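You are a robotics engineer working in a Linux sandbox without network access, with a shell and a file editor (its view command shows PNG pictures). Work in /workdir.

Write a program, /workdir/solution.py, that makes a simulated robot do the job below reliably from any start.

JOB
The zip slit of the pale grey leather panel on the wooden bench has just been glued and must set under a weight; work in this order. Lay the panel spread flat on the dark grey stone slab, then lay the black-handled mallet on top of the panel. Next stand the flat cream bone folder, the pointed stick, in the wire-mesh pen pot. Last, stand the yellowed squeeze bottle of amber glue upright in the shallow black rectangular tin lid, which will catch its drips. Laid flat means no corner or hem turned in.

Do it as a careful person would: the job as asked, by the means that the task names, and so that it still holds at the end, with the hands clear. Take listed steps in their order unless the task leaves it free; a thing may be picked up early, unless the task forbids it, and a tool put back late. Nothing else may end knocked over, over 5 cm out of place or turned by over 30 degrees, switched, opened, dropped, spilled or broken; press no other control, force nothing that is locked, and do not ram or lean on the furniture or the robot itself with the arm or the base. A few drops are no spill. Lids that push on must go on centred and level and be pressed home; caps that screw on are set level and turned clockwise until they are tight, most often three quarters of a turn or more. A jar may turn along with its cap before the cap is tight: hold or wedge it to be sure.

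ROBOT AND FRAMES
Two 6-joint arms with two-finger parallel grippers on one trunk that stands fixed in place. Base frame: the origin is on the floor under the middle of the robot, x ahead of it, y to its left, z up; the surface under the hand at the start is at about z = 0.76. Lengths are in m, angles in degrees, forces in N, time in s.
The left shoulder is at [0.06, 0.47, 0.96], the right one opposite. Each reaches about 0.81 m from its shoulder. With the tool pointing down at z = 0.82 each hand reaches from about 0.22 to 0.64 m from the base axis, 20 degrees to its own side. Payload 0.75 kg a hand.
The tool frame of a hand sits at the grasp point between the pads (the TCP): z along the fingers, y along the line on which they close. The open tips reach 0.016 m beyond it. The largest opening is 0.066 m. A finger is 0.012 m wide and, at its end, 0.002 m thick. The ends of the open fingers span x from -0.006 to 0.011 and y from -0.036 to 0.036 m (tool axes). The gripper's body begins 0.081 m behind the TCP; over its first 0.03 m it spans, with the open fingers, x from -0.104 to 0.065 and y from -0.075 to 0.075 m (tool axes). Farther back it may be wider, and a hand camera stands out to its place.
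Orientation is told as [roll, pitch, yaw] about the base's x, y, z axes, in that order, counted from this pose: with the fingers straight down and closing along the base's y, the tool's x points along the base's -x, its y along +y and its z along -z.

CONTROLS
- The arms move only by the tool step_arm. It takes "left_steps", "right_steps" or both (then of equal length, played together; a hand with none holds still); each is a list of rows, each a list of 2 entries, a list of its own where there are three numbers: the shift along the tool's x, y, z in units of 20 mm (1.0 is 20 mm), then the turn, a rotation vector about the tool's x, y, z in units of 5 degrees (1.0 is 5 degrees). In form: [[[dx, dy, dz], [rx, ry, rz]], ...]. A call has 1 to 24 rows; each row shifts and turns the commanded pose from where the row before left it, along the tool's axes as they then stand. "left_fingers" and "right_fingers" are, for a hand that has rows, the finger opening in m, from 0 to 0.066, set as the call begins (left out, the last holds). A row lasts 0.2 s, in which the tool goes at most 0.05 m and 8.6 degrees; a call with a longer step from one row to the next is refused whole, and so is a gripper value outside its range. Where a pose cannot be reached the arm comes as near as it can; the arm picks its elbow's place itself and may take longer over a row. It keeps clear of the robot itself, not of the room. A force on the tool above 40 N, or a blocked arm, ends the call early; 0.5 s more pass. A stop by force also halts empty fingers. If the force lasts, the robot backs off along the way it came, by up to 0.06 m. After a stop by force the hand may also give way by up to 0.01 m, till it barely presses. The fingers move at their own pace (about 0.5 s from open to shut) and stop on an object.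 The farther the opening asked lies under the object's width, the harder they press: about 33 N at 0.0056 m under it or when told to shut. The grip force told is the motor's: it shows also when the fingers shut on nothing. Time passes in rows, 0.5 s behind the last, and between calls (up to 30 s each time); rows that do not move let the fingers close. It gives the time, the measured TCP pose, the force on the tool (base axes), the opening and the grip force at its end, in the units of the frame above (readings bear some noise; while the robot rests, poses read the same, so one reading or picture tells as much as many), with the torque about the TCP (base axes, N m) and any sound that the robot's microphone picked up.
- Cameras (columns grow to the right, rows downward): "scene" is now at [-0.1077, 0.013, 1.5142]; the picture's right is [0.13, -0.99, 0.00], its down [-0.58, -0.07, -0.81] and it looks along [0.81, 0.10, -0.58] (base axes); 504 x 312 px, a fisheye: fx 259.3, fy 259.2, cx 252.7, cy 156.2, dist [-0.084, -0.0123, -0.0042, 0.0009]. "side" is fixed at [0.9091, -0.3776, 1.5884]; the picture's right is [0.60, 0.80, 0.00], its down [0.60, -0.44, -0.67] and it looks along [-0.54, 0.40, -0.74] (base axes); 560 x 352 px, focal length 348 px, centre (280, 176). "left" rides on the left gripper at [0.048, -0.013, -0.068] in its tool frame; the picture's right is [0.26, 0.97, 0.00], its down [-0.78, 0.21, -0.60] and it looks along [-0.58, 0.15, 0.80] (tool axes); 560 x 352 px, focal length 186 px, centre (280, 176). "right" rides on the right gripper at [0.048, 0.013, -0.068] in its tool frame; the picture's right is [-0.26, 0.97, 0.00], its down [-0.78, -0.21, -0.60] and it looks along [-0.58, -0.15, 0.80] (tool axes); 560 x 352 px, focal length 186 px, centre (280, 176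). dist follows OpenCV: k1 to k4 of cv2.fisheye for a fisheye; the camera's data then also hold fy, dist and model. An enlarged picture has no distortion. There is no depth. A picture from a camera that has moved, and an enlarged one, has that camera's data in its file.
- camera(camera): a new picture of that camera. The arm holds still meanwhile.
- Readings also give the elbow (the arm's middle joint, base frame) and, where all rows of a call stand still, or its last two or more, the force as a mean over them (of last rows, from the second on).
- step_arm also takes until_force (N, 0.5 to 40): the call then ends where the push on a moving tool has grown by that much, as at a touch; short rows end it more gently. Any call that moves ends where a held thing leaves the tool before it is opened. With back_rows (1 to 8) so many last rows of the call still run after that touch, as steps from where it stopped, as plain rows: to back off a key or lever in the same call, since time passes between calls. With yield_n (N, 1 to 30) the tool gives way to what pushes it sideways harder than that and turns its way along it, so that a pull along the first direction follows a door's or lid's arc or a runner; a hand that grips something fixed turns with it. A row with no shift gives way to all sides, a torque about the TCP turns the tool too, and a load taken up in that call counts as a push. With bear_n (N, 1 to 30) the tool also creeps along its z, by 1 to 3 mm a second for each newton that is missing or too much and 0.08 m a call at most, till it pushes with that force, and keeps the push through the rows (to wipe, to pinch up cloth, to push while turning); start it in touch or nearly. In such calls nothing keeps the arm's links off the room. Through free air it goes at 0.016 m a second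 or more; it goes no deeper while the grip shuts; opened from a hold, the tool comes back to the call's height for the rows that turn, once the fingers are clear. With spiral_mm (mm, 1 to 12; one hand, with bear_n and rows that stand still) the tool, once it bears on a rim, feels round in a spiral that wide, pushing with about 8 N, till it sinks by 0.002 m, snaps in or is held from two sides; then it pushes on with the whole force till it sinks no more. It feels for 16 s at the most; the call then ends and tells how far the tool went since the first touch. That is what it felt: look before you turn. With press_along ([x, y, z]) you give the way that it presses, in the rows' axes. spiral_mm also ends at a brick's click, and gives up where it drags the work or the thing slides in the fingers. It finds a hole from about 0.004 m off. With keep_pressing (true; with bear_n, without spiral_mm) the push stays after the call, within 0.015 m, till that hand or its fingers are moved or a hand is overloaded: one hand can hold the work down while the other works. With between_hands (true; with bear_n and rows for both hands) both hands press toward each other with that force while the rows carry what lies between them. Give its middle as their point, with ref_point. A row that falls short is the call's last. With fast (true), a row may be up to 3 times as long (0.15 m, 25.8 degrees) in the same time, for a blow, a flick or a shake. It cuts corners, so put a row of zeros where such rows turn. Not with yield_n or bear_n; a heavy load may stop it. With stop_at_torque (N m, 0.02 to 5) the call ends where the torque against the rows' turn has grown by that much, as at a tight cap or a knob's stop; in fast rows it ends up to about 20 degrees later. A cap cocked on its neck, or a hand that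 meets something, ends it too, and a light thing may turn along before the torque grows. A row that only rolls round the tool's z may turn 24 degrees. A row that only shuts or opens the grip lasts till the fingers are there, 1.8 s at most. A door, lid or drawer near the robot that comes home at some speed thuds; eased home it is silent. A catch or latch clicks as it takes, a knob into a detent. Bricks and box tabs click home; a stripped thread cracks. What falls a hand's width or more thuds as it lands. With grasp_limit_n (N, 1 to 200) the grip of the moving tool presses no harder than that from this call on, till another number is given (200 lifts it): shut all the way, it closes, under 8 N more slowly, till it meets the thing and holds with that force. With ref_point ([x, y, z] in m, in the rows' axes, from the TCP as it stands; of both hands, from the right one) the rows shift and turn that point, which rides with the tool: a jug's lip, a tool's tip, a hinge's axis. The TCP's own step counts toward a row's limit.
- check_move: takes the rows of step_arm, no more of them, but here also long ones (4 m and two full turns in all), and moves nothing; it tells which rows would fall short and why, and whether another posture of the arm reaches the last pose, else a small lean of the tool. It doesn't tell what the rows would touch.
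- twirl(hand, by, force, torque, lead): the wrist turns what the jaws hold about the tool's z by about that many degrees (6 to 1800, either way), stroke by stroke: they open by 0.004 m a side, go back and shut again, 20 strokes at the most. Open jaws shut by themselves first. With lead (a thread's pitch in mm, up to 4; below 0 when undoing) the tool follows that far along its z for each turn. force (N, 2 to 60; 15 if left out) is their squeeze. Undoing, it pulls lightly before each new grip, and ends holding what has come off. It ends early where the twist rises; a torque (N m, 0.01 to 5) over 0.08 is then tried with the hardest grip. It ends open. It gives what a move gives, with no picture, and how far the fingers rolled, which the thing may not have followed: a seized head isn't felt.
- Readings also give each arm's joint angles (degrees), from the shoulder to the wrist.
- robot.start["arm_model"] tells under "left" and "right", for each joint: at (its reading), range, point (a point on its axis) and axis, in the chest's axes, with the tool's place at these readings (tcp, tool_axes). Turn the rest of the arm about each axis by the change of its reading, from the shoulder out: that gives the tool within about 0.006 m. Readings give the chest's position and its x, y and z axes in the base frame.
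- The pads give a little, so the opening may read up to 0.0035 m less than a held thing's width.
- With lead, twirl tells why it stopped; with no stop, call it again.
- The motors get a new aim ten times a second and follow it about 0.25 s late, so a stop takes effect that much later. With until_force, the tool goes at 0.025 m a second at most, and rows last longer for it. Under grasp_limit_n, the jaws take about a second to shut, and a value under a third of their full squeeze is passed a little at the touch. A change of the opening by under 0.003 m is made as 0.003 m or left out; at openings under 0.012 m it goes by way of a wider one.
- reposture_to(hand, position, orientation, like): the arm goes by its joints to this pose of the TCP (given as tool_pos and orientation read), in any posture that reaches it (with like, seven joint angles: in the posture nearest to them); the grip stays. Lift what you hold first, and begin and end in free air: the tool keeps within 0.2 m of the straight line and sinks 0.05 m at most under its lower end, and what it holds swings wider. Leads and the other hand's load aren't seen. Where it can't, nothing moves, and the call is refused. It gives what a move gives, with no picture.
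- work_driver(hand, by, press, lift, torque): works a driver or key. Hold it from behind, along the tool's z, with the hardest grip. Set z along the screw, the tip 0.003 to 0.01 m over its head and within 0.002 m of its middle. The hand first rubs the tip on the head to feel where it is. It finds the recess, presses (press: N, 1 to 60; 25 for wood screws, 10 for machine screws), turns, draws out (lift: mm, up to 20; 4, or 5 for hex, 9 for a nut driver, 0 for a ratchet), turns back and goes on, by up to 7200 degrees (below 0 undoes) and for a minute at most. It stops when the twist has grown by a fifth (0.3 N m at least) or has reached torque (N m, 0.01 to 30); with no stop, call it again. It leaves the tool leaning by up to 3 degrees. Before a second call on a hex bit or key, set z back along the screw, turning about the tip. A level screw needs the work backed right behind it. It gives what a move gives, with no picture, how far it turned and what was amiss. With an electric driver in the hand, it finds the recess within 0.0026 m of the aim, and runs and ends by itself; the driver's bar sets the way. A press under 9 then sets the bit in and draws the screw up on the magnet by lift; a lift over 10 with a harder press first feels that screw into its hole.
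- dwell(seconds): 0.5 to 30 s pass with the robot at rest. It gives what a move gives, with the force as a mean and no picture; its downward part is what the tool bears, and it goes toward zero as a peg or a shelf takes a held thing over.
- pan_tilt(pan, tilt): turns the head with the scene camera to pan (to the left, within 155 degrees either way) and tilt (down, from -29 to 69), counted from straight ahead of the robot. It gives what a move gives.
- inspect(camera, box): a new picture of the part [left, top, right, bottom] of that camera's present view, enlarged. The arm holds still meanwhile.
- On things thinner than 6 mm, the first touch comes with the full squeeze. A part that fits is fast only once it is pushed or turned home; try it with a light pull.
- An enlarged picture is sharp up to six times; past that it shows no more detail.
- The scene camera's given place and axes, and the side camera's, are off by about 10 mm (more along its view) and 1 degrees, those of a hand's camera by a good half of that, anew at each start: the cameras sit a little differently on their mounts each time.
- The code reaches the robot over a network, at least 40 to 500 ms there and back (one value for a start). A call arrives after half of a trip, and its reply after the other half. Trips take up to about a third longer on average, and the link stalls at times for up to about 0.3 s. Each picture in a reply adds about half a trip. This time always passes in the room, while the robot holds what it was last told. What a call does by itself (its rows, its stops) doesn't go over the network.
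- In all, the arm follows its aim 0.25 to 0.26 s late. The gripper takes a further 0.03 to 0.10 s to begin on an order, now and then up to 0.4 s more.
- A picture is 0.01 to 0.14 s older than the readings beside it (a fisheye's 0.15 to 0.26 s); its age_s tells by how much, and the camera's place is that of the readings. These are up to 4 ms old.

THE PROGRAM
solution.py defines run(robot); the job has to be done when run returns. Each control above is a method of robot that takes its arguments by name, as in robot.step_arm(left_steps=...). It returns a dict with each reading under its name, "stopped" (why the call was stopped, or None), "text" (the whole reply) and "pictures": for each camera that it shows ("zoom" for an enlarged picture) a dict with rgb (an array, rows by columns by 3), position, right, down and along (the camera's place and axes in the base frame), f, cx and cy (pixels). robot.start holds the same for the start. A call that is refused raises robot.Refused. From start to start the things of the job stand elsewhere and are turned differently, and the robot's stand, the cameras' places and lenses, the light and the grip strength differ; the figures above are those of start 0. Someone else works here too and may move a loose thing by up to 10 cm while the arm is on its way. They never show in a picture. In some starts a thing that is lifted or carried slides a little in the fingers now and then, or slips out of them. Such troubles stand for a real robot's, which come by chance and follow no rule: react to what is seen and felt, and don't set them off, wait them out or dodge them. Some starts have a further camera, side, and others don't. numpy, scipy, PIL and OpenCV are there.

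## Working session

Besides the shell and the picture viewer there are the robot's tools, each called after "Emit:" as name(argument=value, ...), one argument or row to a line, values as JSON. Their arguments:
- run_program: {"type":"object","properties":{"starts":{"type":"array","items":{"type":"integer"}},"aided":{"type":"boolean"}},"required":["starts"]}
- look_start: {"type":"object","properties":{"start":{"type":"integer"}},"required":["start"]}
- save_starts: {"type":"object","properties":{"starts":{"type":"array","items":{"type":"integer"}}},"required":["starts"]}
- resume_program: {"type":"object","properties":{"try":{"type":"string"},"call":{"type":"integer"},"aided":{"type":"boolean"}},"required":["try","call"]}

Start 0 reads:
time: 0.0
left_tool_pos: [0.4509, 0.3995, 1.0246]
left_orientation: [0.2, 0.7, 0.0]
left_ft_force: [0.1, 0.1, -0.4]
left_ft_torque: [0.02, 0.0, 0.03]
left_gripper_width: 0.066
left_grip_force: 0.0
left_joint angles: [10.2, 8.0, 0.0, 86.7, 0.0, 86.0, 10.2]
left_elbow: [0.1589, 0.4519, 1.2491]
right_tool_pos: [0.2877, -0.032, 1.0366]
right_orientation: [-0.7, 0.4, 0.0]
right_ft_force: [0.5, 0.5, -0.8]
right_ft_torque: [-0.02, -0.05, 0.0]
right_gripper_width: 0.066
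right_grip_force: 0.0
right_joint angles: [62.5, 29.6, 0.0, 51.7, 0.1, 99.5, 62.4]
right_elbow: [0.1518, -0.2931, 1.1912]
chest position: [0.0, -0.0001, 0.96]
chest axes: [[1.0, -0.0002, 0.0], [0.0002, 1.0, 0.0], [0.0, 0.0, 1.0]]
head pan, tilt: [7.4, 35.5]
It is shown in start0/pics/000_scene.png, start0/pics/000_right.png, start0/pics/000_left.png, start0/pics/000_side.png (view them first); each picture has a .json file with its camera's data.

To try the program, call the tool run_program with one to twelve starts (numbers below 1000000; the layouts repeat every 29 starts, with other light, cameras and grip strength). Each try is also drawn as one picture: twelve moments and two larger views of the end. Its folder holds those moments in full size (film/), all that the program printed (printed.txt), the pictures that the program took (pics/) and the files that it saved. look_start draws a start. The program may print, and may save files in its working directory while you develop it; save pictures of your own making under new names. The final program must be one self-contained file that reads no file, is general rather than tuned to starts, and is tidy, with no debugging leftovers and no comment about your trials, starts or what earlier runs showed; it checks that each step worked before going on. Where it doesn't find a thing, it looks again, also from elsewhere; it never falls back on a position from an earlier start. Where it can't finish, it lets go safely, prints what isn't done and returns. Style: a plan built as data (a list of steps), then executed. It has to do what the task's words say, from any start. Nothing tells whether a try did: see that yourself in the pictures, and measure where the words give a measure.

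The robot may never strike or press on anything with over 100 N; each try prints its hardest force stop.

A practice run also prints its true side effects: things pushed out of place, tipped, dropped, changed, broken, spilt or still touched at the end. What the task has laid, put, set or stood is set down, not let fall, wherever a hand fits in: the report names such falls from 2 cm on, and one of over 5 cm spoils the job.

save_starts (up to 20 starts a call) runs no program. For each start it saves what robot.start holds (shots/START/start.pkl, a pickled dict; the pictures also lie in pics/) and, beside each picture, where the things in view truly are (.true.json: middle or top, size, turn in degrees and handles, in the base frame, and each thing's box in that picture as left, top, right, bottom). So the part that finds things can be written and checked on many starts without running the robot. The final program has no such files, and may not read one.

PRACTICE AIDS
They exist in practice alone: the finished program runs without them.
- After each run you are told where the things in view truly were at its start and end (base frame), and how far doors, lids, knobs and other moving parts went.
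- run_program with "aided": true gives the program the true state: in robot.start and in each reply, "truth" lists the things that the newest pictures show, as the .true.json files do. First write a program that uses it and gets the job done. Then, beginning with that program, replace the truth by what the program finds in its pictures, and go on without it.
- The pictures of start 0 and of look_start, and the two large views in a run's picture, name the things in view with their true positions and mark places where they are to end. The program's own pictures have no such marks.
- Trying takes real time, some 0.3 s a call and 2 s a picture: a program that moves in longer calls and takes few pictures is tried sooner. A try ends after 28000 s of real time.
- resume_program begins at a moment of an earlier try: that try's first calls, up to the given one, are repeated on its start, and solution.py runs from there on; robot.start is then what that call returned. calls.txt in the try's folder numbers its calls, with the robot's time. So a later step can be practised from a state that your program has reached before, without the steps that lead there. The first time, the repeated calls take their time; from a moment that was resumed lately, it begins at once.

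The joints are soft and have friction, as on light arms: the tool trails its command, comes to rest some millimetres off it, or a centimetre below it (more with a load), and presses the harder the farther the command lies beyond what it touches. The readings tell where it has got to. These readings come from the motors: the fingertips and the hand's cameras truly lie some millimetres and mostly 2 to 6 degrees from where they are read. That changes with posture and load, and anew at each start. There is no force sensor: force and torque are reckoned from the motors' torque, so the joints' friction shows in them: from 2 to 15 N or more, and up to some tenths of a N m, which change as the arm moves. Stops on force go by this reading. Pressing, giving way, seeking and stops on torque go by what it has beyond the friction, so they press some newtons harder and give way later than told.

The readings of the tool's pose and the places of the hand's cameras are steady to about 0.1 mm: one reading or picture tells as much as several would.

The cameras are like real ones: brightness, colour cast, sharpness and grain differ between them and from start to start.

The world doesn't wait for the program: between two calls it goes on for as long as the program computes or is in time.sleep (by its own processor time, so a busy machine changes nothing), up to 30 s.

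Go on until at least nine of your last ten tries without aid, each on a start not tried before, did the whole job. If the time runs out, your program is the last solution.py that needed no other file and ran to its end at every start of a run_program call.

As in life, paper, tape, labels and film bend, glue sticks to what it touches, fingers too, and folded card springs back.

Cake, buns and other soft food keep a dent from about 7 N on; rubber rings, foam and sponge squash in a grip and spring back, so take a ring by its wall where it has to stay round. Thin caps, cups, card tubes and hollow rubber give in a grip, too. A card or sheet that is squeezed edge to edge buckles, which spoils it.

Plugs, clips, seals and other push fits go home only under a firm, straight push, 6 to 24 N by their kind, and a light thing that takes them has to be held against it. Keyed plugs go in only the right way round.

```bash
cd /workdir; ls -laR . | head -50; for f in start0/pics/*.json; do echo $f; cat $f; echo; done; nproc; free -g; python3 -c "import cv2, scipy, numpy; print(cv2.__version__, scipy.__version__, numpy.__version__)"; pip list 2>/dev/null
```

```text
.:
total 16
drwxr-xr-x  4 agent agent 4096 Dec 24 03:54 .
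drwxr-xr-x 22 root  root  4096 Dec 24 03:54 ..
drwxr-xr-x  2 agent agent 4096 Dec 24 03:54 pics
drwxr-xr-x  3 agent agent 4096 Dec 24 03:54 start0

./pics:
total 8
drwxr-xr-x 2 agent agent 4096 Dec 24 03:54 .
drwxr-xr-x 4 agent agent 4096 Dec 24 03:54 ..

./start0:
total 12
drwxr-xr-x 3 agent agent 4096 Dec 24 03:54 .
drwxr-xr-x 4 agent agent 4096 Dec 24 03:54 ..
drwxr-xr-x 2 agent agent 4096 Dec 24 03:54 pics

./start0/pics:
total 1104
drwxr-xr-x 2 agent agent   4096 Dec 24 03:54 .
drwxr-xr-x 3 agent agent   4096 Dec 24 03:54 ..
-rw-r--r-- 1 agent agent    197 Jan  1  1970 000_left.json
-rw-r--r-- 1 agent agent 253137 Jan  1  1970 000_left.png
-rw-r--r-- 1 agent agent    201 Jan  1  1970 000_right.json
-rw-r--r-- 1 agent agent 280855 Jan  1  1970 000_right.png
-rw-r--r-- 1 agent agent    273 Jan  1  1970 000_scene.json
-rw-r--r-- 1 agent agent 244363 Jan  1  1970 000_scene.png
-rw-r--r-- 1 agent agent    197 Jan  1  1970 000_side.json
-rw-r--r-- 1 agent agent 323173 Jan  1  1970 000_side.png
start0/pics/000_left.json
{"position": [0.4048, 0.3868, 1.0926], "right": [-0.2552, 0.9669, 0.0052], "down": [0.7828, 0.2035, 0.588], "along": [0.5674, 0.1541, -0.8089], "f": 186.3, "cx": 280.0, "cy": 176.0, "age_s": 0.069}
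start0/pics/000_right.json
{"position": [0.2397, -0.0184, 1.1055], "right": [0.2557, 0.9666, -0.0138], "down": [0.7802, -0.1979, 0.5934], "along": [0.5709, -0.1626, -0.8048], "f": 186.3, "cx": 280.0, "cy": 176.0, "age_s": 0.075}
start0/pics/000_scene.json
{"position": [-0.1077, 0.013, 1.5142], "right": [0.1288, -0.9917, 0.0], "down": [-0.5764, -0.0748, -0.8138], "along": [0.807, 0.1048, -0.5812], "f": 259.3, "cx": 252.7, "cy": 156.2, "fy": 259.2, "dist": [-0.084, -0.0123, -0.0042, 0.0009], "model": "fisheye", "age_s": 0.22}
start0/pics/000_side.json
{"position": [0.9091, -0.3776, 1.5884], "right": [0.5964, 0.8027, 0.0], "down": [0.5957, -0.4427, -0.6702], "along": [-0.538, 0.3998, -0.7422], "f": 347.8, "cx": 280.0, "cy": 176.0, "age_s": 0.084}
2
               total        used        free      shared  buff/cache   available
Mem:               3           0           3           0           0           3
Swap:              0           0           0
4.12.0 1.16.1 2.3.5
```

View /workdir/start0/pics/000_scene.png

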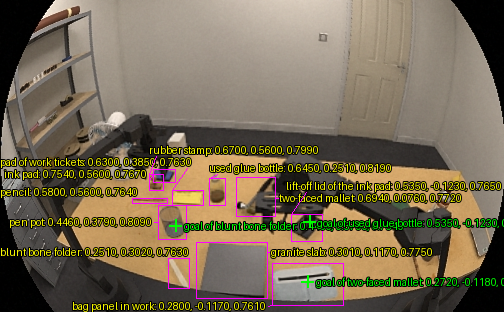

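View /workdir/start0/pics/000_right.png

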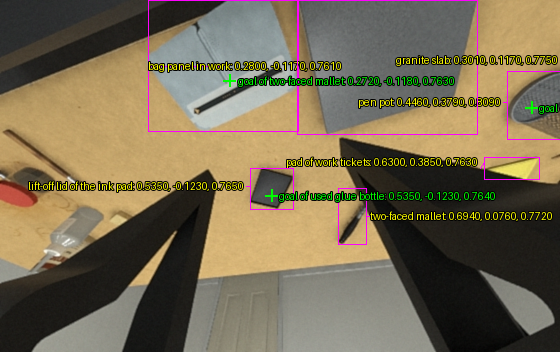

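View /workdir/start0/pics/000_left.png

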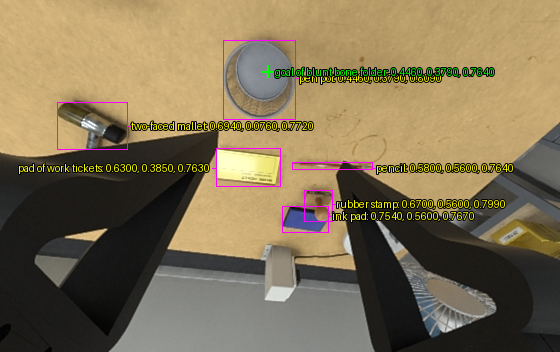

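View /workdir/start0/pics/000_side.png

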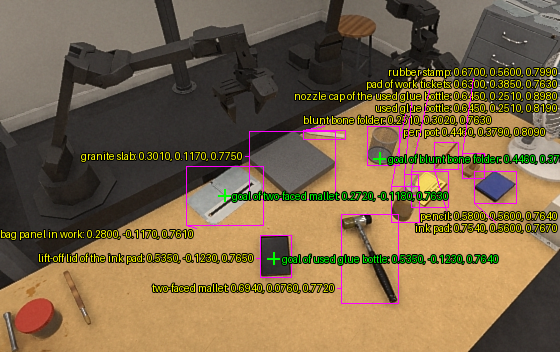

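Emit:
save_starts(
  starts=[0,1,2,3,4,5,6,7,8,9,10,11,12,13,14,15,16,17,18,19],
)

```text
shots/0: start.pkl, pics/000_scene.true.json, pics/000_right.true.json, pics/000_left.true.json, pics/000_side.true.json
shots/1: start.pkl, pics/000_scene.true.json, pics/000_right.true.json, pics/000_left.true.json, pics/000_side.true.json
shots/2: start.pkl, pics/000_scene.true.json, pics/000_right.true.json, pics/000_left.true.json, pics/000_side.true.json
shots/3: start.pkl, pics/000_scene.true.json, pics/000_right.true.json, pics/000_left.true.json, pics/000_side.true.json
shots/4: start.pkl, pics/000_scene.true.json, pics/000_right.true.json, pics/000_left.true.json, pics/000_side.true.json
shots/5: start.pkl, pics/000_scene.true.json, pics/000_right.true.json, pics/000_left.true.json, pics/000_side.true.json
shots/6: start.pkl, pics/000_scene.true.json, pics/000_right.true.json, pics/000_left.true.json, pics/000_side.true.json
shots/7: start.pkl, pics/000_scene.true.json, pics/000_right.true.json, pics/000_left.true.json, pics/000_side.true.json
shots/8: start.pkl, pics/000_scene.true.json, pics/000_right.true.json, pics/000_left.true.json, pics/000_side.true.json
shots/9: start.pkl, pics/000_scene.true.json, pics/000_right.true.json, pics/000_left.true.json, pics/000_side.true.json
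shots/10: start.pkl, pics/000_scene.true.json, pics/000_right.true.json, pics/000_left.true.json, pics/000_side.true.json
shots/11: start.pkl, pics/000_scene.true.json, pics/000_right.true.json, pics/000_left.true.json, pics/000_side.true.json
shots/12: start.pkl, pics/000_scene.true.json, pics/000_right.true.json, pics/000_left.true.json, pics/000_side.true.json
shots/13: start.pkl, pics/000_scene.true.json, pics/000_right.true.json, pics/000_left.true.json, pics/000_side.true.json
shots/14: start.pkl, pics/000_scene.true.json, pics/000_right.true.json, pics/000_left.true.json, pics/000_side.true.json
shots/15: start.pkl, pics/000_scene.true.json, pics/000_right.true.json, pics/000_left.true.json, pics/000_side.true.json
shots/16: start.pkl, pics/000_scene.true.json, pics/000_right.true.json, pics/000_left.true.json, pics/000_side.true.json
shots/17: start.pkl, pics/000_scene.true.json, pics/000_right.true.json, pics/000_left.true.json, pics/000_side.true.json
shots/18: start.pkl, pics/000_scene.true.json, pics/000_right.true.json, pics/000_left.true.json, pics/000_side.true.json
shots/19: start.pkl, pics/000_scene.true.json, pics/000_right.true.json, pics/000_left.true.json, pics/000_side.true.json
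```

Emit:
save_starts(
  starts=[20,21,22,23,24,25,26,27,28,29,30,31,32,33,34,35,36,37,38,39],
)

```text
shots/20: start.pkl, pics/000_scene.true.json, pics/000_right.true.json, pics/000_left.true.json, pics/000_side.true.json
shots/21: start.pkl, pics/000_scene.true.json, pics/000_right.true.json, pics/000_left.true.json, pics/000_side.true.json
shots/22: start.pkl, pics/000_scene.true.json, pics/000_right.true.json, pics/000_left.true.json, pics/000_side.true.json
shots/23: start.pkl, pics/000_scene.true.json, pics/000_right.true.json, pics/000_left.true.json, pics/000_side.true.json
shots/24: start.pkl, pics/000_scene.true.json, pics/000_right.true.json, pics/000_left.true.json, pics/000_side.true.json
shots/25: start.pkl, pics/000_scene.true.json, pics/000_right.true.json, pics/000_left.true.json, pics/000_side.true.json
shots/26: start.pkl, pics/000_scene.true.json, pics/000_right.true.json, pics/000_left.true.json, pics/000_side.true.json
shots/27: start.pkl, pics/000_scene.true.json, pics/000_right.true.json, pics/000_left.true.json, pics/000_side.true.json
shots/28: start.pkl, pics/000_scene.true.json, pics/000_right.true.json, pics/000_left.true.json, pics/000_side.true.json
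shots/29: start.pkl, pics/000_scene.true.json, pics/000_right.true.json, pics/000_left.true.json, pics/000_side.true.json
shots/30: start.pkl, pics/000_scene.true.json, pics/000_right.true.json, pics/000_left.true.json, pics/000_side.true.json
shots/31: start.pkl, pics/000_scene.true.json, pics/000_right.true.json, pics/000_left.true.json, pics/000_side.true.json
shots/32: start.pkl, pics/000_scene.true.json, pics/000_right.true.json, pics/000_left.true.json, pics/000_side.true.json
shots/33: start.pkl, pics/000_scene.true.json, pics/000_right.true.json, pics/000_left.true.json, pics/000_side.true.json
shots/34: start.pkl, pics/000_scene.true.json, pics/000_right.true.json, pics/000_left.true.json, pics/000_side.true.json
shots/35: start.pkl, pics/000_scene.true.json, pics/000_right.true.json, pics/000_left.true.json, pics/000_side.true.json
shots/36: start.pkl, pics/000_scene.true.json, pics/000_right.true.json, pics/000_left.true.json, pics/000_side.true.json
shots/37: start.pkl, pics/000_scene.true.json, pics/000_right.true.json, pics/000_left.true.json, pics/000_side.true.json
shots/38: start.pkl, pics/000_scene.true.json, pics/000_right.true.json, pics/000_left.true.json, pics/000_side.true.json
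shots/39: start.pkl, pics/000_scene.true.json, pics/000_right.true.json, pics/000_left.true.json, pics/000_side.true.json
```

```bash
cd /workdir; ls shots/0 shots/0/pics; cat shots/0/pics/000_side.true.json; echo; python3 -c "
import pickle,pprint
s=pickle.load(open('shots/0/start.pkl','rb'))
for k,v in s.items():
    if k=='pictures':
        for c,p in v.items(): print(c,{a:(b if a!='rgb' else b.shape) for a,b in p.items()})
    else: print(k,':',v)
"
```

```text
shots/0:
pics
start.pkl

shots/0/pics:
000_left.json
000_left.png
000_left.true.json
000_right.json
000_right.png
000_right.true.json
000_scene.json
000_scene.png
000_scene.true.json
000_side.json
000_side.png
000_side.true.json
{"time_s": 0.0, "things": [{"name": "bag panel in work", "centre": [0.28, -0.117, 0.761], "corners": [[0.351, -0.206, 0.761], [0.319, -0.01, 0.761], [0.193, -0.031, 0.762], [0.225, -0.226, 0.762]], "top_z": 0.763, "own_corners": [[0.191, -0.034, 0.761], [0.222, -0.223, 0.762], [0.353, -0.202, 0.761], [0.322, -0.013, 0.761]], "lies_open": 1.0, "box": [186, 166, 263, 225]}, {"name": "granite slab", "top": [0.301, 0.117, 0.789], "size": [0.18, 0.18], "yaw": -86.0}, {"name": "two-faced mallet", "centre": [0.694, 0.076, 0.772], "size": [0.085, 0.25, 0.032], "yaw": 67.0, "tilt": 2, "foot_top_z": [0.753, 0.792], "box": [341, 214, 398, 303]}, {"name": "blunt bone folder", "centre": [0.251, 0.302, 0.763], "size": [0.149, 0.022, 0.007], "yaw": -138.0, "tilt": 0, "foot_top_z": [0.76, 0.767], "box": [303, 130, 345, 139]}, {"name": "pen pot", "top": [0.446, 0.379, 0.764], "size": [0.055, 0.055], "yaw": 83.0}, {"name": "used glue bottle", "centre": [0.645, 0.251, 0.819], "size": [0.065, 0.056, 0.118], "yaw": 134.0, "tilt": 0, "foot_top_z": [0.76, 0.878], "box": [391, 186, 419, 222]}, {"name": "ink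 pad lid", "top": [0.535, -0.123, 0.764], "size": [0.11, 0.072], "yaw": -34.0}, {"name": "pen pot", "centre": [0.446, 0.379, 0.809], "size": [0.08, 0.08, 0.098], "yaw": 83.0, "tilt": 0, "foot_top_z": [0.76, 0.858], "box": [367, 126, 399, 165]}, {"name": "nozzle cap of the used glue bottle", "centre": [0.645, 0.251, 0.898], "size": [0.032, 0.031, 0.067], "yaw": 134.0, "tilt": 0, "foot_top_z": [0.864, 0.931], "box": [404, 174, 418, 195]}, {"name": "granite slab", "centre": [0.301, 0.117, 0.775], "size": [0.2, 0.2, 0.03], "yaw": -86.0, "tilt": 0, "foot_top_z": [0.76, 0.79], "box": [249, 131, 335, 199]}, {"name": "pad of work tickets", "centre": [0.63, 0.385, 0.763], "size": [0.127, 0.076, 0.006], "yaw": -84.0, "tilt": 0, "foot_top_z": [0.76, 0.766], "box": [411, 171, 448, 207]}, {"name": "pencil", "centre": [0.58, 0.56, 0.764], "size": [0.172, 0.008, 0.008], "yaw": -80.0, "tilt": 0, "foot_top_z": [0.76, 0.768], "box": [434, 142, 458, 169]}, {"name": "rubber stamp", "centre": [0.67, 0.56, 0.799], "size": [0.062, 0.032, 0.078], "yaw": -85.0, "tilt": 0, "foot_top_z": [0.76, 0.838], "handles": [[0.67, 0.56, 0.821]], "box": [462, 153, 484, 178]}, {"name": "lift-off lid of the ink pad", "centre": [0.535, -0.123, 0.765], "size": [0.116, 0.078, 0.01], "yaw": -34.0, "tilt": 0, "foot_top_z": [0.76, 0.77], "box": [260, 235, 291, 277]}, {"name": "ink pad", "centre": [0.754, 0.56, 0.767], "size": [0.11, 0.072, 0.014], "yaw": -90.0, "tilt": 0, "foot_top_z": [0.76, 0.774], "box": [474, 171, 516, 203]}]}
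stopped : None
text : time: 0.0
left_tool_pos: [0.4509, 0.3995, 1.0246]
left_orientation: [0.2, 0.7, 0.0]
left_ft_force: [0.1, 0.1, -0.4]
left_ft_torque: [0.02, 0.0, 0.03]
left_gripper_width: 0.066
left_grip_force: 0.0
left_joint angles: [10.2, 8.0, 0.0, 86.7, 0.0, 86.0, 10.2]
left_elbow: [0.1589, 0.4519, 1.2491]
right_tool_pos: [0.2877, -0.032, 1.0366]
right_orientation: [-0.7, 0.4, 0.0]
right_ft_force: [0.5, 0.5, -0.8]
right_ft_torque: [-0.02, -0.05, 0.0]
right_gripper_width: 0.066
right_grip_force: 0.0
right_joint angles: [62.5, 29.6, 0.0, 51.7, 0.1, 99.5, 62.4]
right_elbow: [0.1518, -0.2931, 1.1912]
chest position: [0.0, -0.0001, 0.96]
chest axes: [[1.0, -0.0002, 0.0], [0.0002, 1.0, 0.0], [0.0, 0.0, 1.0]]
head pan, tilt: [7.4, 35.5]
time : 0.0
left_tool_pos : [0.4509, 0.3995, 1.0246]
left_orientation : [0.2, 0.7, 0.0]
left_ft_force : [0.1, 0.1, -0.4]
left_ft_torque : [0.02, 0.0, 0.03]
left_gripper_width : 0.066
left_grip_force : 0.0
left_joint angles : [10.2, 8.0, 0.0, 86.7, 0.0, 86.0, 10.2]
left_elbow : [0.1589, 0.4519, 1.2491]
right_tool_pos : [0.2877, -0.032, 1.0366]
right_orientation : [-0.7, 0.4, 0.0]
right_ft_force : [0.5, 0.5, -0.8]
right_ft_torque : [-0.02, -0.05, 0.0]
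right_gripper_width : 0.066
right_grip_force : 0.0
right_joint angles : [62.5, 29.6, 0.0, 51.7, 0.1, 99.5, 62.4]
right_elbow : [0.1518, -0.2931, 1.1912]
chest position : [0.0, -0.0001, 0.96]
chest axes : [[1.0, -0.0002, 0.0], [0.0002, 1.0, 0.0], [0.0, 0.0, 1.0]]
head pan, tilt : [7.4, 35.5]
scene {'position': array([-0.1077,  0.013 ,  1.5142]), 'right': array([ 0.1288, -0.9917,  0.    ]), 'down': array([-0.5764, -0.0748, -0.8138]), 'along': array([ 0.807 ,  0.1048, -0.5812]), 'f': 259.3, 'cx': 252.7, 'cy': 156.2, 'fy': 259.2, 'dist': array([-0.084 , -0.0123, -0.0042,  0.0009]), 'model': 'fisheye', 'age_s': 0.22, 'rgb': (312, 504, 3)}
right {'position': array([ 0.2397, -0.0184,  1.1055]), 'right': array([ 0.2557,  0.9666, -0.0138]), 'down': array([ 0.7802, -0.1979,  0.5934]), 'along': array([ 0.5709, -0.1626, -0.8048]), 'f': 186.3, 'cx': 280.0, 'cy': 176.0, 'age_s': 0.075, 'rgb': (352, 560, 3)}
left {'position': array([0.4048, 0.3868, 1.0926]), 'right': array([-0.2552,  0.9669,  0.0052]), 'down': array([0.7828, 0.2035, 0.588 ]), 'along': array([ 0.5674,  0.1541, -0.8089]), 'f': 186.3, 'cx': 280.0, 'cy': 176.0, 'age_s': 0.069, 'rgb': (352, 560, 3)}
side {'position': array([ 0.9091, -0.3776,  1.5884]), 'right': array([0.5964, 0.8027, 0.    ]), 'down': array([ 0.5957, -0.4427, -0.6702]), 'along': array([-0.538 ,  0.3998, -0.7422]), 'f': 347.8, 'cx': 280.0, 'cy': 176.0, 'age_s': 0.084, 'rgb': (352, 560, 3)}
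arm_model : {'left': {'at': [10.23, 8.01, 0.0, 86.69, -0.03, 86.02, 10.15], 'range': [[-175.0, 175.0], [-104.0, 70.0], [0.0, 0.0], [2.0, 178.0], [-175.0, 175.0], [-105.0, 126.0], [-175.0, 175.0]], 'point': [[0.06, 0.47, -0.048], [0.06, 0.47, 0.0], [0.06, 0.47, 0.0], [0.1592, 0.4521, 0.2888], [0.3553, 0.4167, 0.2724], [0.4534, 0.399, 0.2642], [0.4521, 0.3993, 0.1595]], 'axis': [[0.0, 0.0, -1.0], [0.1776, 0.9841, 0.0], [0.0, 0.0, 0.0], [0.1776, 0.9841, 0.0], [-0.9808, 0.177, 0.0819], [0.1776, 0.9841, 0.0006], [0.0122, -0.0028, 0.9999]], 'slides': [False, False, False, False, False, False, False], 'tcp': [0.451, 0.3996, 0.0645], 'tool_axes': [[-0.9999, 0.0006, 0.0114], [0.0006, 1.0, 0.0028], [-0.0114, 0.0028, -0.9999]]}, 'right': {'at': [62.51, 29.63, 0.0, 51.72, 0.07, 99.46, 62.43], 'range': [[-175.0, 175.0], [-104.0, 70.0], [0.0, 0.0], [2.0, 178.0], [-175.0, 175.0], [-105.0, 126.0], [-175.0, 175.0]], 'point': [[0.06, -0.47, -0.048], [0.06, -0.47, 0.0], [0.06, -0.47, 0.0], [0.1524, -0.2925, 0.2313], [0.2436, -0.1171, 0.2614], [0.2893, -0.0294, 0.2764], [0.2885, -0.0307, 0.1717]], 'axis': [[0.0, 0.0, 1.0], [-0.8871, 0.4616, 0.0], [0.0, 0.0, 0.0], [-0.8871, 0.4616, 0.0], [0.4563, 0.877, 0.1504], [-0.8872, 0.4614, 0.0012], [-0.0076, -0.012, -0.9999]], 'slides': [False, False, False, False, False, False, False], 'tcp': [0.2878, -0.0318, 0.0767], 'tool_axes': [[-1.0, -0.0007, 0.0068], [-0.0008, 0.9999, -0.012], [-0.0068, -0.012, -0.9999]]}}
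```

```bash
cd /workdir; mkdir -p dev; cat > dev/common.py <<'E'
import json,glob,pickle,numpy as np,cv2
def truth(s):
    out={}
    for f in glob.glob(f'/workdir/shots/{s}/pics/*.true.json'):
        for t in json.load(open(f))['things']:
            k=t['name']+('/top' if 'top' in t else '')
            out[k]=t
    return out
def start(s): return pickle.load(open(f'/workdir/shots/{s}/start.pkl','rb'))
E
python3 - <<'E'
import sys; sys.path.insert(0,'dev')
from common import *
import collections
c=collections.Counter()
for s in range(40):
    t=truth(s); st=start(s); c.update(t.keys())
    def f(n):
        if n not in t: return '   -   '
        x=t[n]; return '%5.2f,%5.2f,%4d'%(x['centre'][0],x['centre'][1],x.get('yaw',0))
    p=t['bag panel in work']; o=np.array(p['own_corners']); d=o[1]-o[0]; p['yaw']=np.degrees(np.arctan2(d[1],d[0]))
    print(s,'P',f('bag panel in work'),'S',f('granite slab'),'M',f('two-faced mallet'),'F',f('blunt bone folder'),'Pot',f('pen pot'),'B',f('used glue bottle'),'L',f('lift-off lid of the ink pad'),'side' in st['pictures'])
print(c)
for n in ['granite slab','two-faced mallet','blunt bone folder','pen pot','used glue bottle','nozzle cap of the used glue bottle','lift-off lid of the ink pad']:
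    print(n,set((tuple(truth(s)[n]['size']),tuple(truth(s)[n]['foot_top_z'])) for s in range(40) if n in truth(s)))
E
```

```text
0 P  0.28,-0.12, -80 S  0.30, 0.12, -86 M  0.69, 0.08,  67 F  0.25, 0.30,-138 Pot  0.45, 0.38,  83 B  0.65, 0.25, 134 L  0.54,-0.12, -34 True
1 P  0.28,-0.27, -80 S  0.32, 0.02, 174 M  0.64,-0.06, 127 F  0.29, 0.17, 178 Pot  0.51, 0.25,-135 B  0.50, 0.12,   7 L  0.54,-0.34, -73 True
2 P  0.33,-0.37, -80 S  0.40,-0.03, 106 M  0.73,-0.29,  97 F  0.30, 0.18,  25 Pot  0.52, 0.16,-162 B  0.62,-0.14, 174 L  0.47,-0.38, -90 True
3 P  0.28,-0.22, -80 S  0.34, 0.02,  99 M  0.60,-0.23,  -8 F  0.31, 0.31,-140 Pot  0.45, 0.25, 139 B  0.67, 0.12,-122 L  0.41,-0.23, -90 True
4 P  0.33,-0.37, -80 S  0.35,-0.06, -96 M  0.75,-0.28,  50 F  0.32, 0.19, 111 Pot  0.53, 0.09, 175 B  0.61,-0.11,  55 L  0.45,-0.36,  90 True
5 P  0.33,-0.27, -80 S  0.39,-0.02, 175 M  0.69,-0.19, 113 F  0.32, 0.15,  23 Pot  0.51, 0.17,  55 B  0.63, 0.12,  74 L  0.47,-0.32, 111 True
6 P  0.28,-0.22, -80 S  0.35, 0.03, -90 M  0.56,-0.22, -10 F  0.24, 0.22,-126 Pot  0.41, 0.30,  48 B  0.61, 0.04,-136 L  0.40,-0.21,  94 True
7 P  0.33,-0.27, -80 S  0.40,-0.04, 177 M  0.69,-0.06, 112 F  0.29, 0.24,-113 Pot  0.45, 0.15,  99 B  0.68, 0.12,  66 L  0.55,-0.33, 168 True
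8 P  0.33,-0.32, -80 S  0.35,-0.06, -55 M  0.74,-0.24,  42 F  0.36, 0.14,   4 Pot  0.55, 0.13, -98 B  0.68, 0.00, 128 L  0.47,-0.33, -90 True
9 P  0.28,-0.32, -80 S  0.35,-0.07, -90 M  0.71,-0.25,  71 F  0.31, 0.21,-104 Pot  0.53, 0.14,  74 B  0.59,-0.09,  38 L  0.40,-0.32,  88 True
10 P  0.28,-0.22, -80 S  0.33, 0.03,-115 M  0.56,-0.25,   3 F  0.32, 0.21, -15 Pot  0.40, 0.32, 171 B  0.66, 0.09, 169 L  0.40,-0.30,  84 True
11 P  0.33,-0.27, -80 S  0.36,-0.01, -83 M  0.69,-0.24,  35 F  0.32, 0.17,   8 Pot  0.50, 0.28, 132 B  0.58, 0.03,-105 L  0.50,-0.32,   5 True
12 P  0.33,-0.32, -80 S  0.36,-0.08,  90 M  0.69,-0.13,  90 F  0.35, 0.11,  70 Pot  0.50, 0.22, 100 B  0.65, 0.07, -45 L  0.47,-0.31,  85 True
13 P  0.33,-0.27, -80 S  0.42, 0.02,  88 M  0.63,-0.14, 172 F  0.34, 0.30,-115 Pot  0.52, 0.22, -41 B  0.66, 0.11, -78 L  0.56,-0.37, 136 True
14 P  0.33,-0.22, -80 S  0.40, 0.01, -88 M  0.68,-0.16,  14 F  0.33, 0.14,   7 Pot  0.52, 0.27, 180 B  0.61, 0.05,  10 L  0.46,-0.19, -89 True
15 P  0.28,-0.32, -80 S  0.35,-0.02,-110 M  0.62,-0.37,  46 F  0.27, 0.24, 145 Pot  0.42, 0.18,-175 B  0.56, 0.01, 152 L  0.42,-0.37, 102 True
16 P  0.28,-0.32, -80 S  0.32,-0.08, 180 M  0.59,-0.19, 130 F  0.28, 0.10,  30 Pot  0.41, 0.23, 178 B  0.48, 0.09, 109 L  0.41,-0.33, -90 True
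17 P  0.33,-0.22, -80 S  0.36, 0.10,-160 M  0.67,-0.05,  89 F  0.44, 0.26,   2 Pot  0.46, 0.34, 160 B  0.56, 0.27, -85 L  0.54,-0.32, 109 True
18 P  0.33,-0.27, -80 S  0.36, 0.00,  13 M  0.68,-0.25,  82 F  0.34, 0.29, 174 Pot  0.56, 0.22,  54 B  0.58, 0.07,  66 L  0.47,-0.28, -90 True
19 P  0.33,-0.32, -80 S  0.32,-0.10,   3 M  0.75,-0.32,  70 F  0.42, 0.18, 176 Pot  0.44, 0.09, 113 B  0.61,-0.04,-171 L  0.45,-0.32,  87 True
20 P  0.33,-0.32, -80 S  0.34,-0.08,-171 M  0.59,-0.42,  -4 F  0.38, 0.20, -92 Pot  0.47, 0.12,-102 B  0.58, 0.02, 142 L  0.47,-0.33, -90 True
21 P  0.28,-0.32, -80 S  0.34,-0.09,  86 M  0.76,-0.17,  93 F  0.26, 0.11, -31 Pot  0.43, 0.16, 154 B  0.51, 0.04,-106 L  0.40,-0.43, -96 True
22 P  0.33,-0.27, -80 S  0.37,-0.02,-160 M  0.63,-0.11, 144 F  0.32, 0.23, 116 Pot  0.42, 0.23, 101 B  0.52, 0.23, 170 L    -    True
23 P  0.33,-0.22, -80 S  0.35, 0.03, -89 M  0.60,-0.11,   0 F  0.38, 0.18, 170 Pot  0.41, 0.30, -45 B  0.65, 0.07, -46 L  0.46,-0.29, -84 True
24 P  0.28,-0.22, -80 S  0.33, 0.00, -93 M  0.63,-0.15, 140 F  0.27, 0.23,-106 Pot  0.48, 0.30, 119 B  0.63, 0.14,  75 L  0.41,-0.23, -90 True
25 P  0.33,-0.27, -80 S  0.40,-0.02, -90 M  0.69,-0.32,  -4 F  0.35, 0.20, 136 Pot  0.57, 0.15, 112 B  0.56, 0.02,  52 L  0.46,-0.30,  82 True
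26 P  0.33,-0.17, -80 S  0.34, 0.08, -86 M  0.63,-0.02, 136 F  0.37, 0.36,  59 Pot  0.56, 0.30, -39 B  0.71, 0.17,  23 L  0.46,-0.22, -99 True
27 P  0.33,-0.17, -80 S  0.36, 0.06, -92 M  0.72,-0.10, 123 F  0.35, 0.33,-132 Pot  0.51, 0.25, 154 B  0.66, 0.14,-161 L  0.48,-0.27, 167 True
28 P  0.28,-0.32, -80 S  0.33,-0.02, -89 M  0.64,-0.15, 110 F  0.28, 0.21, -98 Pot  0.45, 0.21, -35 B  0.62, 0.04,-167 L  0.41,-0.33, -90 True
29 P  0.28,-0.12, -80 S  0.30, 0.12, -86 M  0.69, 0.08,  67 F  0.25, 0.30,-138 Pot  0.45, 0.38,  83 B  0.65, 0.25, 134 L  0.54,-0.12, -34 True
30 P  0.28,-0.27, -80 S  0.32, 0.02, 174 M  0.64,-0.06, 127 F  0.29, 0.17, 178 Pot  0.51, 0.25,-135 B  0.50, 0.12,   7 L  0.54,-0.34, -73 True
31 P  0.33,-0.37, -80 S  0.40,-0.03, 106 M  0.73,-0.29,  97 F  0.30, 0.18,  25 Pot  0.52, 0.16,-162 B  0.62,-0.14, 174 L  0.47,-0.38, -90 True
32 P  0.28,-0.22, -80 S  0.34, 0.02,  99 M  0.60,-0.23,  -8 F  0.31, 0.31,-140 Pot  0.45, 0.25, 139 B  0.67, 0.12,-122 L  0.41,-0.23, -90 True
33 P  0.33,-0.37, -80 S  0.35,-0.06, -96 M  0.75,-0.28,  50 F  0.32, 0.19, 111 Pot  0.53, 0.09, 175 B  0.61,-0.11,  55 L  0.45,-0.36,  90 True
34 P  0.33,-0.27, -80 S  0.39,-0.02, 175 M  0.69,-0.19, 113 F  0.32, 0.15,  23 Pot  0.51, 0.17,  55 B  0.63, 0.12,  74 L  0.47,-0.32, 111 True
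35 P  0.28,-0.22, -80 S  0.35, 0.03, -90 M  0.56,-0.22, -10 F  0.24, 0.22,-126 Pot  0.41, 0.30,  48 B  0.61, 0.04,-136 L  0.40,-0.21,  94 True
36 P  0.33,-0.27, -80 S  0.40,-0.04, 177 M  0.69,-0.06, 112 F  0.29, 0.24,-113 Pot  0.45, 0.15,  99 B  0.68, 0.12,  66 L  0.55,-0.33, 169 True
37 P  0.33,-0.32, -80 S  0.35,-0.06, -55 M  0.74,-0.24,  42 F  0.36, 0.14,   4 Pot  0.55, 0.13, -98 B  0.68, 0.00, 128 L  0.47,-0.33, -90 True
38 P  0.28,-0.32, -80 S  0.35,-0.07, -90 M  0.71,-0.25,  71 F  0.31, 0.21,-104 Pot  0.53, 0.14,  74 B  0.59,-0.09,  38 L  0.40,-0.32,  88 True
39 P  0.28,-0.22, -80 S  0.33, 0.03,-115 M  0.56,-0.25,   3 F  0.32, 0.21, -15 Pot  0.40, 0.32, 171 B  0.66, 0.09, 169 L  0.40,-0.30,  84 True
Counter({'bag panel in work': 40, 'granite slab/top': 40, 'two-faced mallet': 40, 'blunt bone folder': 40, 'pen pot/top': 40, 'used glue bottle': 40, 'ink pad lid/top': 40, 'pen pot': 40, 'nozzle cap of the used glue bottle': 40, 'granite slab': 40, 'lift-off lid of the ink pad': 39, 'pad of work tickets': 26, 'pencil': 12, 'rubber stamp': 3, 'ink pad': 1})
granite slab {((0.2, 0.2, 0.03), (0.76, 0.79))}
two-faced mallet {((0.085, 0.25, 0.032), (0.753, 0.792))}
blunt bone folder {((0.149, 0.022, 0.007), (0.76, 0.767))}
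pen pot {((0.08, 0.08, 0.098), (0.76, 0.858))}
used glue bottle {((0.065, 0.056, 0.118), (0.76, 0.878))}
nozzle cap of the used glue bottle {((0.032, 0.031, 0.067), (0.864, 0.931))}
lift-off lid of the ink pad {((0.116, 0.078, 0.01), (0.76, 0.77))}
```

```bash
cd /workdir; python3 - <<'E'
import sys; sys.path.insert(0,'dev')
from common import *
for name,cam,rng in [('a','scene',range(0,12)),('b','side',range(0,12)),('c','scene',range(12,24))]:
    ims=[start(s)['pictures'][cam]['rgb'][:,:,::-1] for s in rng]
    rows=[np.hstack(ims[i:i+3]) for i in range(0,12,3)]
    cv2.imwrite(f'dev/m_{name}.png',np.vstack(rows))
for s in range(40):
    st=start(s)
    print(s,st['left_tool_pos'],st['left_orientation'],st['right_tool_pos'],st['right_orientation'],st['head pan, tilt'],st['chest position'],st['pictures']['scene']['position'],st['pictures']['scene']['f'],st['pictures']['left']['f'],st['pictures']['right']['f'],st['pictures']['side']['position'])
E
```

```text
0 [0.4509, 0.3995, 1.0246] [0.2, 0.7, 0.0] [0.2877, -0.032, 1.0366] [-0.7, 0.4, 0.0] [7.4, 35.5] [0.0, -0.0001, 0.96] [-0.1077  0.013   1.5142] 259.3 186.3 186.3 [ 0.9091 -0.3776  1.5884]
1 [0.3249, 0.1401, 0.9954] [0.5, 0.5, 0.0] [0.3334, -0.1202, 1.0334] [-0.5, 0.3, 0.0] [-6.5, 68.8] [0.0001, 0.0, 0.9601] [-0.146  -0.007   1.4661] 259.3 186.3 186.3 [1.0597 0.3547 1.8886]
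2 [0.3517, 0.0448, 1.0327] [0.7, 0.4, -0.1] [0.3891, -0.2807, 1.054] [-0.3, 0.5, 0.0] [-6.7, 36.7] [0.0001, -0.0, 0.9601] [-0.1085 -0.0116  1.5122] 259.3 186.3 186.3 [ 1.003  -0.7176  1.3881]
3 [0.2621, 0.1261, 1.0945] [0.7, 0.3, 0.0] [0.329, -0.1306, 1.0334] [-0.6, 0.5, 0.0] [1.5, 44.4] [0.0, 0.0001, 0.9599] [-0.1145  0.0024  1.4993] 259.3 186.3 186.3 [ 1.0701 -0.2861  1.4778]
4 [0.2838, 0.0605, 1.0673] [0.7, 0.4, -0.1] [0.334, -0.2517, 1.1142] [-0.3, 0.5, 0.1] [3.6, 68.5] [-0.0, 0.0001, 0.96] [-0.1454  0.0039  1.4663] 259.3 186.3 186.3 [0.8944 0.5433 1.5729]
5 [0.3316, 0.1248, 1.0401] [0.5, 0.5, -0.1] [0.3204, -0.1505, 1.0561] [-0.3, 0.4, 0.1] [-15.7, 32.6] [-0.0, 0.0001, 0.96] [-0.1087 -0.0276  1.5195] 259.3 186.3 186.3 [0.8258 0.493  1.4938]
6 [0.3748, 0.1863, 0.9951] [0.5, 0.5, 0.0] [0.3163, -0.16, 1.0999] [-0.5, 0.4, 0.1] [18.0, 56.7] [0.0, 0.0, 0.96] [-0.1322  0.0243  1.4809] 259.3 186.3 186.3 [0.779  0.4184 1.6257]
7 [0.338, 0.1066, 1.023] [0.6, 0.4, -0.1] [0.3211, -0.1486, 1.0256] [-0.4, 0.4, 0.1] [2.2, 42.9] [0.0001, 0.0001, 0.9601] [-0.1131  0.0036  1.5018] 259.3 186.3 186.3 [0.9609 0.4454 1.4662]
8 [0.3516, 0.0398, 0.9928] [0.8, 0.6, -0.1] [0.3078, -0.1758, 1.0906] [-0.5, 0.3, 0.0] [-20.5, 67.0] [0.0, 0.0, 0.96] [-0.1469 -0.0224  1.468 ] 259.3 186.3 186.3 [ 0.8829 -0.479   1.6947]
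9 [0.3392, 0.1014, 0.9943] [0.6, 0.4, -0.1] [0.3446, -0.2374, 1.0722] [-0.4, 0.5, 0.0] [-35.2, 68.8] [0.0002, -0.0001, 0.96] [-0.1569 -0.0353  1.4661] 259.3 186.3 186.3 [1.0547 0.4038 1.5309]
10 [0.2704, 0.1057, 1.0739] [0.6, 0.3, -0.1] [0.2623, -0.1236, 1.0831] [-0.6, 0.4, 0.0] [-7.6, 61.1] [-0.0001, 0.0, 0.9599] [-0.135  -0.0096  1.475 ] 259.3 186.3 186.3 [ 0.7901 -0.4271  1.6343]
11 [0.3267, 0.1374, 1.0373] [0.6, 0.5, 0.0] [0.3029, -0.1838, 1.1143] [-0.5, 0.5, 0.1] [22.6, 68.8] [0.0003, 0.0, 0.96] [-0.1503  0.0237  1.4661] 259.3 186.3 186.3 [1.126  0.0922 1.6011]
12 [0.3483, 0.0655, 1.0291] [0.6, 0.4, -0.1] [0.3072, -0.1767, 1.0813] [-0.5, 0.2, 0.1] [-6.3, 57.8] [-0.0, 0.0001, 0.96] [-0.1304 -0.0084  1.4793] 259.3 186.3 186.3 [ 0.6774 -0.6304  1.5645]
13 [0.3343, 0.1169, 0.9943] [0.6, 0.5, -0.1] [0.3327, -0.1211, 1.0403] [-0.6, 0.5, 0.0] [4.2, 48.5] [0.0, 0.0001, 0.96] [-0.1189  0.0065  1.4928] 259.3 186.3 186.3 [ 1.1028 -0.0132  1.5506]
14 [0.2758, 0.09, 1.0525] [0.6, 0.4, 0.0] [0.3746, -0.1866, 0.9956] [-0.5, 0.4, 0.0] [23.5, 68.8] [0.0002, 0.0001, 0.96] [-0.1508  0.0246  1.4661] 259.3 186.3 186.3 [0.6476 0.6998 1.4883]
15 [0.3498, 0.053, 0.9933] [0.7, 0.6, -0.1] [0.3642, -0.2053, 1.0275] [-0.5, 0.6, 0.1] [-1.7, 68.8] [-0.0001, -0.0001, 0.9599] [-0.1457 -0.0018  1.4661] 259.3 186.3 186.3 [ 0.824  -0.5931  1.6838]
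16 [0.2874, 0.0411, 1.0633] [0.8, 0.4, -0.1] [0.3487, -0.231, 1.0536] [-0.5, 0.5, 0.1] [-30.4, 58.8] [0.0001, -0.0, 0.9601] [-0.1417 -0.0382  1.478 ] 259.3 186.3 186.3 [ 1.0752 -0.0171  1.4873]
17 [0.2619, 0.1262, 1.0804] [0.5, 0.3, -0.2] [0.3419, -0.092, 1.0243] [-0.6, 0.5, 0.1] [-4.9, 54.5] [-0.0001, -0.0, 0.9602] [-0.1259 -0.0068  1.484 ] 259.3 186.3 186.3 [0.7906 0.6003 1.4925]
18 [0.3362, 0.1114, 1.0225] [0.6, 0.4, 0.0] [0.3217, -0.1479, 1.0202] [-0.5, 0.5, 0.1] [-27.8, 68.5] [-0.0001, -0.0, 0.9601] [-0.1523 -0.0288  1.4664] 259.3 186.3 186.3 [ 0.8315 -1.0112  1.6543]
19 [0.3512, 0.0427, 0.9934] [0.7, 0.6, -0.1] [0.3072, -0.2844, 1.125] [-0.3, 0.2, 0.0] [8.7, 44.6] [-0.0001, -0.0, 0.96] [-0.1156  0.014   1.4991] 259.3 186.3 186.3 [0.7941 0.5549 1.5844]
20 [0.3493, 0.0563, 0.9934] [0.8, 0.5, 0.0] [0.2918, -0.2005, 1.1128] [-0.4, 0.3, 0.1] [7.0, 51.1] [-0.0001, 0.0, 0.9599] [-0.1222  0.0105  1.4889] 259.3 186.3 186.3 [ 0.918 -0.429  1.671]
21 [0.3486, 0.0633, 1.0254] [0.7, 0.4, -0.1] [0.3716, -0.3238, 1.029] [-0.2, 0.3, 0.1] [-9.7, 58.2] [-0.0002, -0.0, 0.9598] [-0.1315 -0.0129  1.4788] 259.3 186.3 186.3 [1.0778 0.3419 1.9362]
22 [0.3336, 0.1189, 0.9948] [0.6, 0.5, -0.1] [0.2681, -0.11, 1.0643] [-0.6, 0.4, 0.1] [13.5, 39.9] [0.0001, -0.0001, 0.9599] [-0.113   0.0225  1.5067] 259.3 186.3 186.3 [ 0.7796 -0.5965  1.5563]
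23 [0.382, 0.1702, 0.995] [0.5, 0.5, -0.1] [0.2756, -0.0903, 1.0603] [-0.6, 0.4, 0.0] [-22.0, 68.8] [-0.0001, 0.0, 0.9601] [-0.1501 -0.0229  1.4661] 259.3 186.3 186.3 [ 1.0183 -0.0457  1.5049]
24 [0.3258, 0.1399, 0.9955] [0.4, 0.3, 0.0] [0.3128, -0.1677, 1.0484] [-0.5, 0.3, 0.0] [10.5, 63.7] [-0.0, -0.0, 0.96] [-0.1392  0.0126  1.4718] 259.3 186.3 186.3 [0.9803 0.5276 1.9651]
25 [0.3453, 0.0786, 1.0281] [0.6, 0.4, -0.1] [0.4177, -0.2913, 1.052] [-0.3, 0.6, 0.1] [-33.5, 63.6] [0.0, -0.0001, 0.96] [-0.1494 -0.0382  1.4719] 259.3 186.3 186.3 [0.6779 0.6742 1.4322]
26 [0.3455, 0.2363, 1.0758] [0.4, 0.4, 0.0] [0.2849, -0.054, 1.0522] [-0.7, 0.3, 0.0] [-9.8, 66.8] [-0.0001, -0.0, 0.9601] [-0.1435 -0.011   1.4683] 259.3 186.3 186.3 [0.8865 0.6769 1.3849]
27 [0.3075, 0.1763, 1.1148] [0.6, 0.4, -0.1] [0.3336, -0.1184, 1.0522] [-0.6, 0.4, 0.0] [-6.8, 55.4] [-0.0001, 0.0001, 0.96] [-0.1273 -0.0095  1.4827] 259.3 186.3 186.3 [0.7374 0.5133 1.6944]
28 [0.3441, 0.0839, 0.9936] [0.7, 0.5, -0.1] [0.3713, -0.1925, 1.0175] [-0.5, 0.6, 0.2] [-20.6, 67.3] [0.0001, -0.0, 0.9599] [-0.1475 -0.0223  1.4676] 259.3 186.3 186.3 [0.5604 0.4591 1.6548]
29 [0.4235, 0.3806, 1.0748] [0.2, 0.6, 0.0] [0.3518, -0.0395, 0.9938] [-0.5, 0.4, 0.1] [22.5, 46.1] [-0.0, 0.0, 0.9602] [-0.1231  0.0348  1.4966] 259.3 186.3 186.3 [ 0.9822 -0.3107  1.5765]
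30 [0.3311, 0.1257, 0.9952] [0.6, 0.6, -0.1] [0.3184, -0.1559, 1.0548] [-0.4, 0.3, 0.1] [-16.7, 61.6] [-0.0, -0.0, 0.96] [-0.1381 -0.0207  1.4744] 259.3 186.3 186.3 [ 0.8006 -0.5842  1.5125]
31 [0.3495, 0.0566, 0.9943] [0.6, 0.3, -0.1] [0.3507, -0.2282, 1.0379] [-0.4, 0.4, 0.0] [13.9, 68.8] [0.0, 0.0001, 0.96] [-0.1474  0.0148  1.4661] 259.3 186.3 186.3 [ 0.8339 -0.5723  1.6576]
32 [0.3728, 0.1907, 1.0254] [0.6, 0.5, 0.0] [0.3373, -0.1051, 1.0274] [-0.6, 0.5, 0.0] [-23.7, 47.6] [0.0, 0.0, 0.96] [-0.1252 -0.0358  1.4942] 259.3 186.3 186.3 [ 0.8454 -0.6278  1.4285]
33 [0.3459, 0.0759, 1.03] [0.6, 0.5, -0.1] [0.433, -0.2994, 1.0417] [-0.1, 0.6, 0.1] [9.1, 41.8] [0.0002, -0.0001, 0.96] [-0.1132  0.0151  1.5037] 259.3 186.3 186.3 [0.8468 0.4199 1.7002]
34 [0.279, 0.0791, 1.058] [0.6, 0.4, -0.1] [0.3461, -0.2348, 1.0941] [-0.3, 0.5, 0.0] [-36.1, 51.6] [0.0002, -0.0001, 0.9601] [-0.1385 -0.0501  1.4881] 259.3 186.3 186.3 [0.5007 0.4697 1.6312]
35 [0.315, 0.1626, 1.0842] [0.6, 0.5, -0.1] [0.2766, -0.0875, 1.0695] [-0.6, 0.4, 0.0] [12.3, 50.2] [0.0, 0.0, 0.96] [-0.1225  0.0185  1.4903] 259.3 186.3 186.3 [0.5501 0.5014 1.6772]
36 [0.3269, 0.1363, 0.9956] [0.5, 0.4, 0.0] [0.319, -0.1541, 1.0427] [-0.3, 0.3, 0.1] [-7.9, 54.5] [0.0001, 0.0001, 0.9599] [-0.1264 -0.0112  1.484 ] 259.3 186.3 186.3 [ 0.9245 -0.2732  1.6399]
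37 [0.2778, 0.0832, 1.0597] [0.7, 0.4, -0.1] [0.3756, -0.2529, 1.0206] [-0.3, 0.4, 0.1] [-11.7, 64.4] [-0.0, 0.0001, 0.96] [-0.1404 -0.0138  1.4711] 259.3 186.3 186.3 [0.5266 0.6235 1.5377]
38 [0.3417, 0.0933, 1.0243] [0.7, 0.5, -0.1] [0.3463, -0.2793, 1.0299] [-0.2, 0.5, 0.1] [-24.9, 65.9] [0.0002, -0.0001, 0.96] [-0.1474 -0.0276  1.4692] 259.3 186.3 186.3 [0.8192 0.556  1.5929]
39 [0.3301, 0.1289, 0.995] [0.6, 0.4, 0.0] [0.2688, -0.1082, 1.0734] [-0.6, 0.4, 0.0] [-23.5, 35.3] [0.0, -0.0001, 0.96] [-0.1151 -0.0399  1.5147] 259.3 186.3 186.3 [1.1162 0.2402 1.3798]
```

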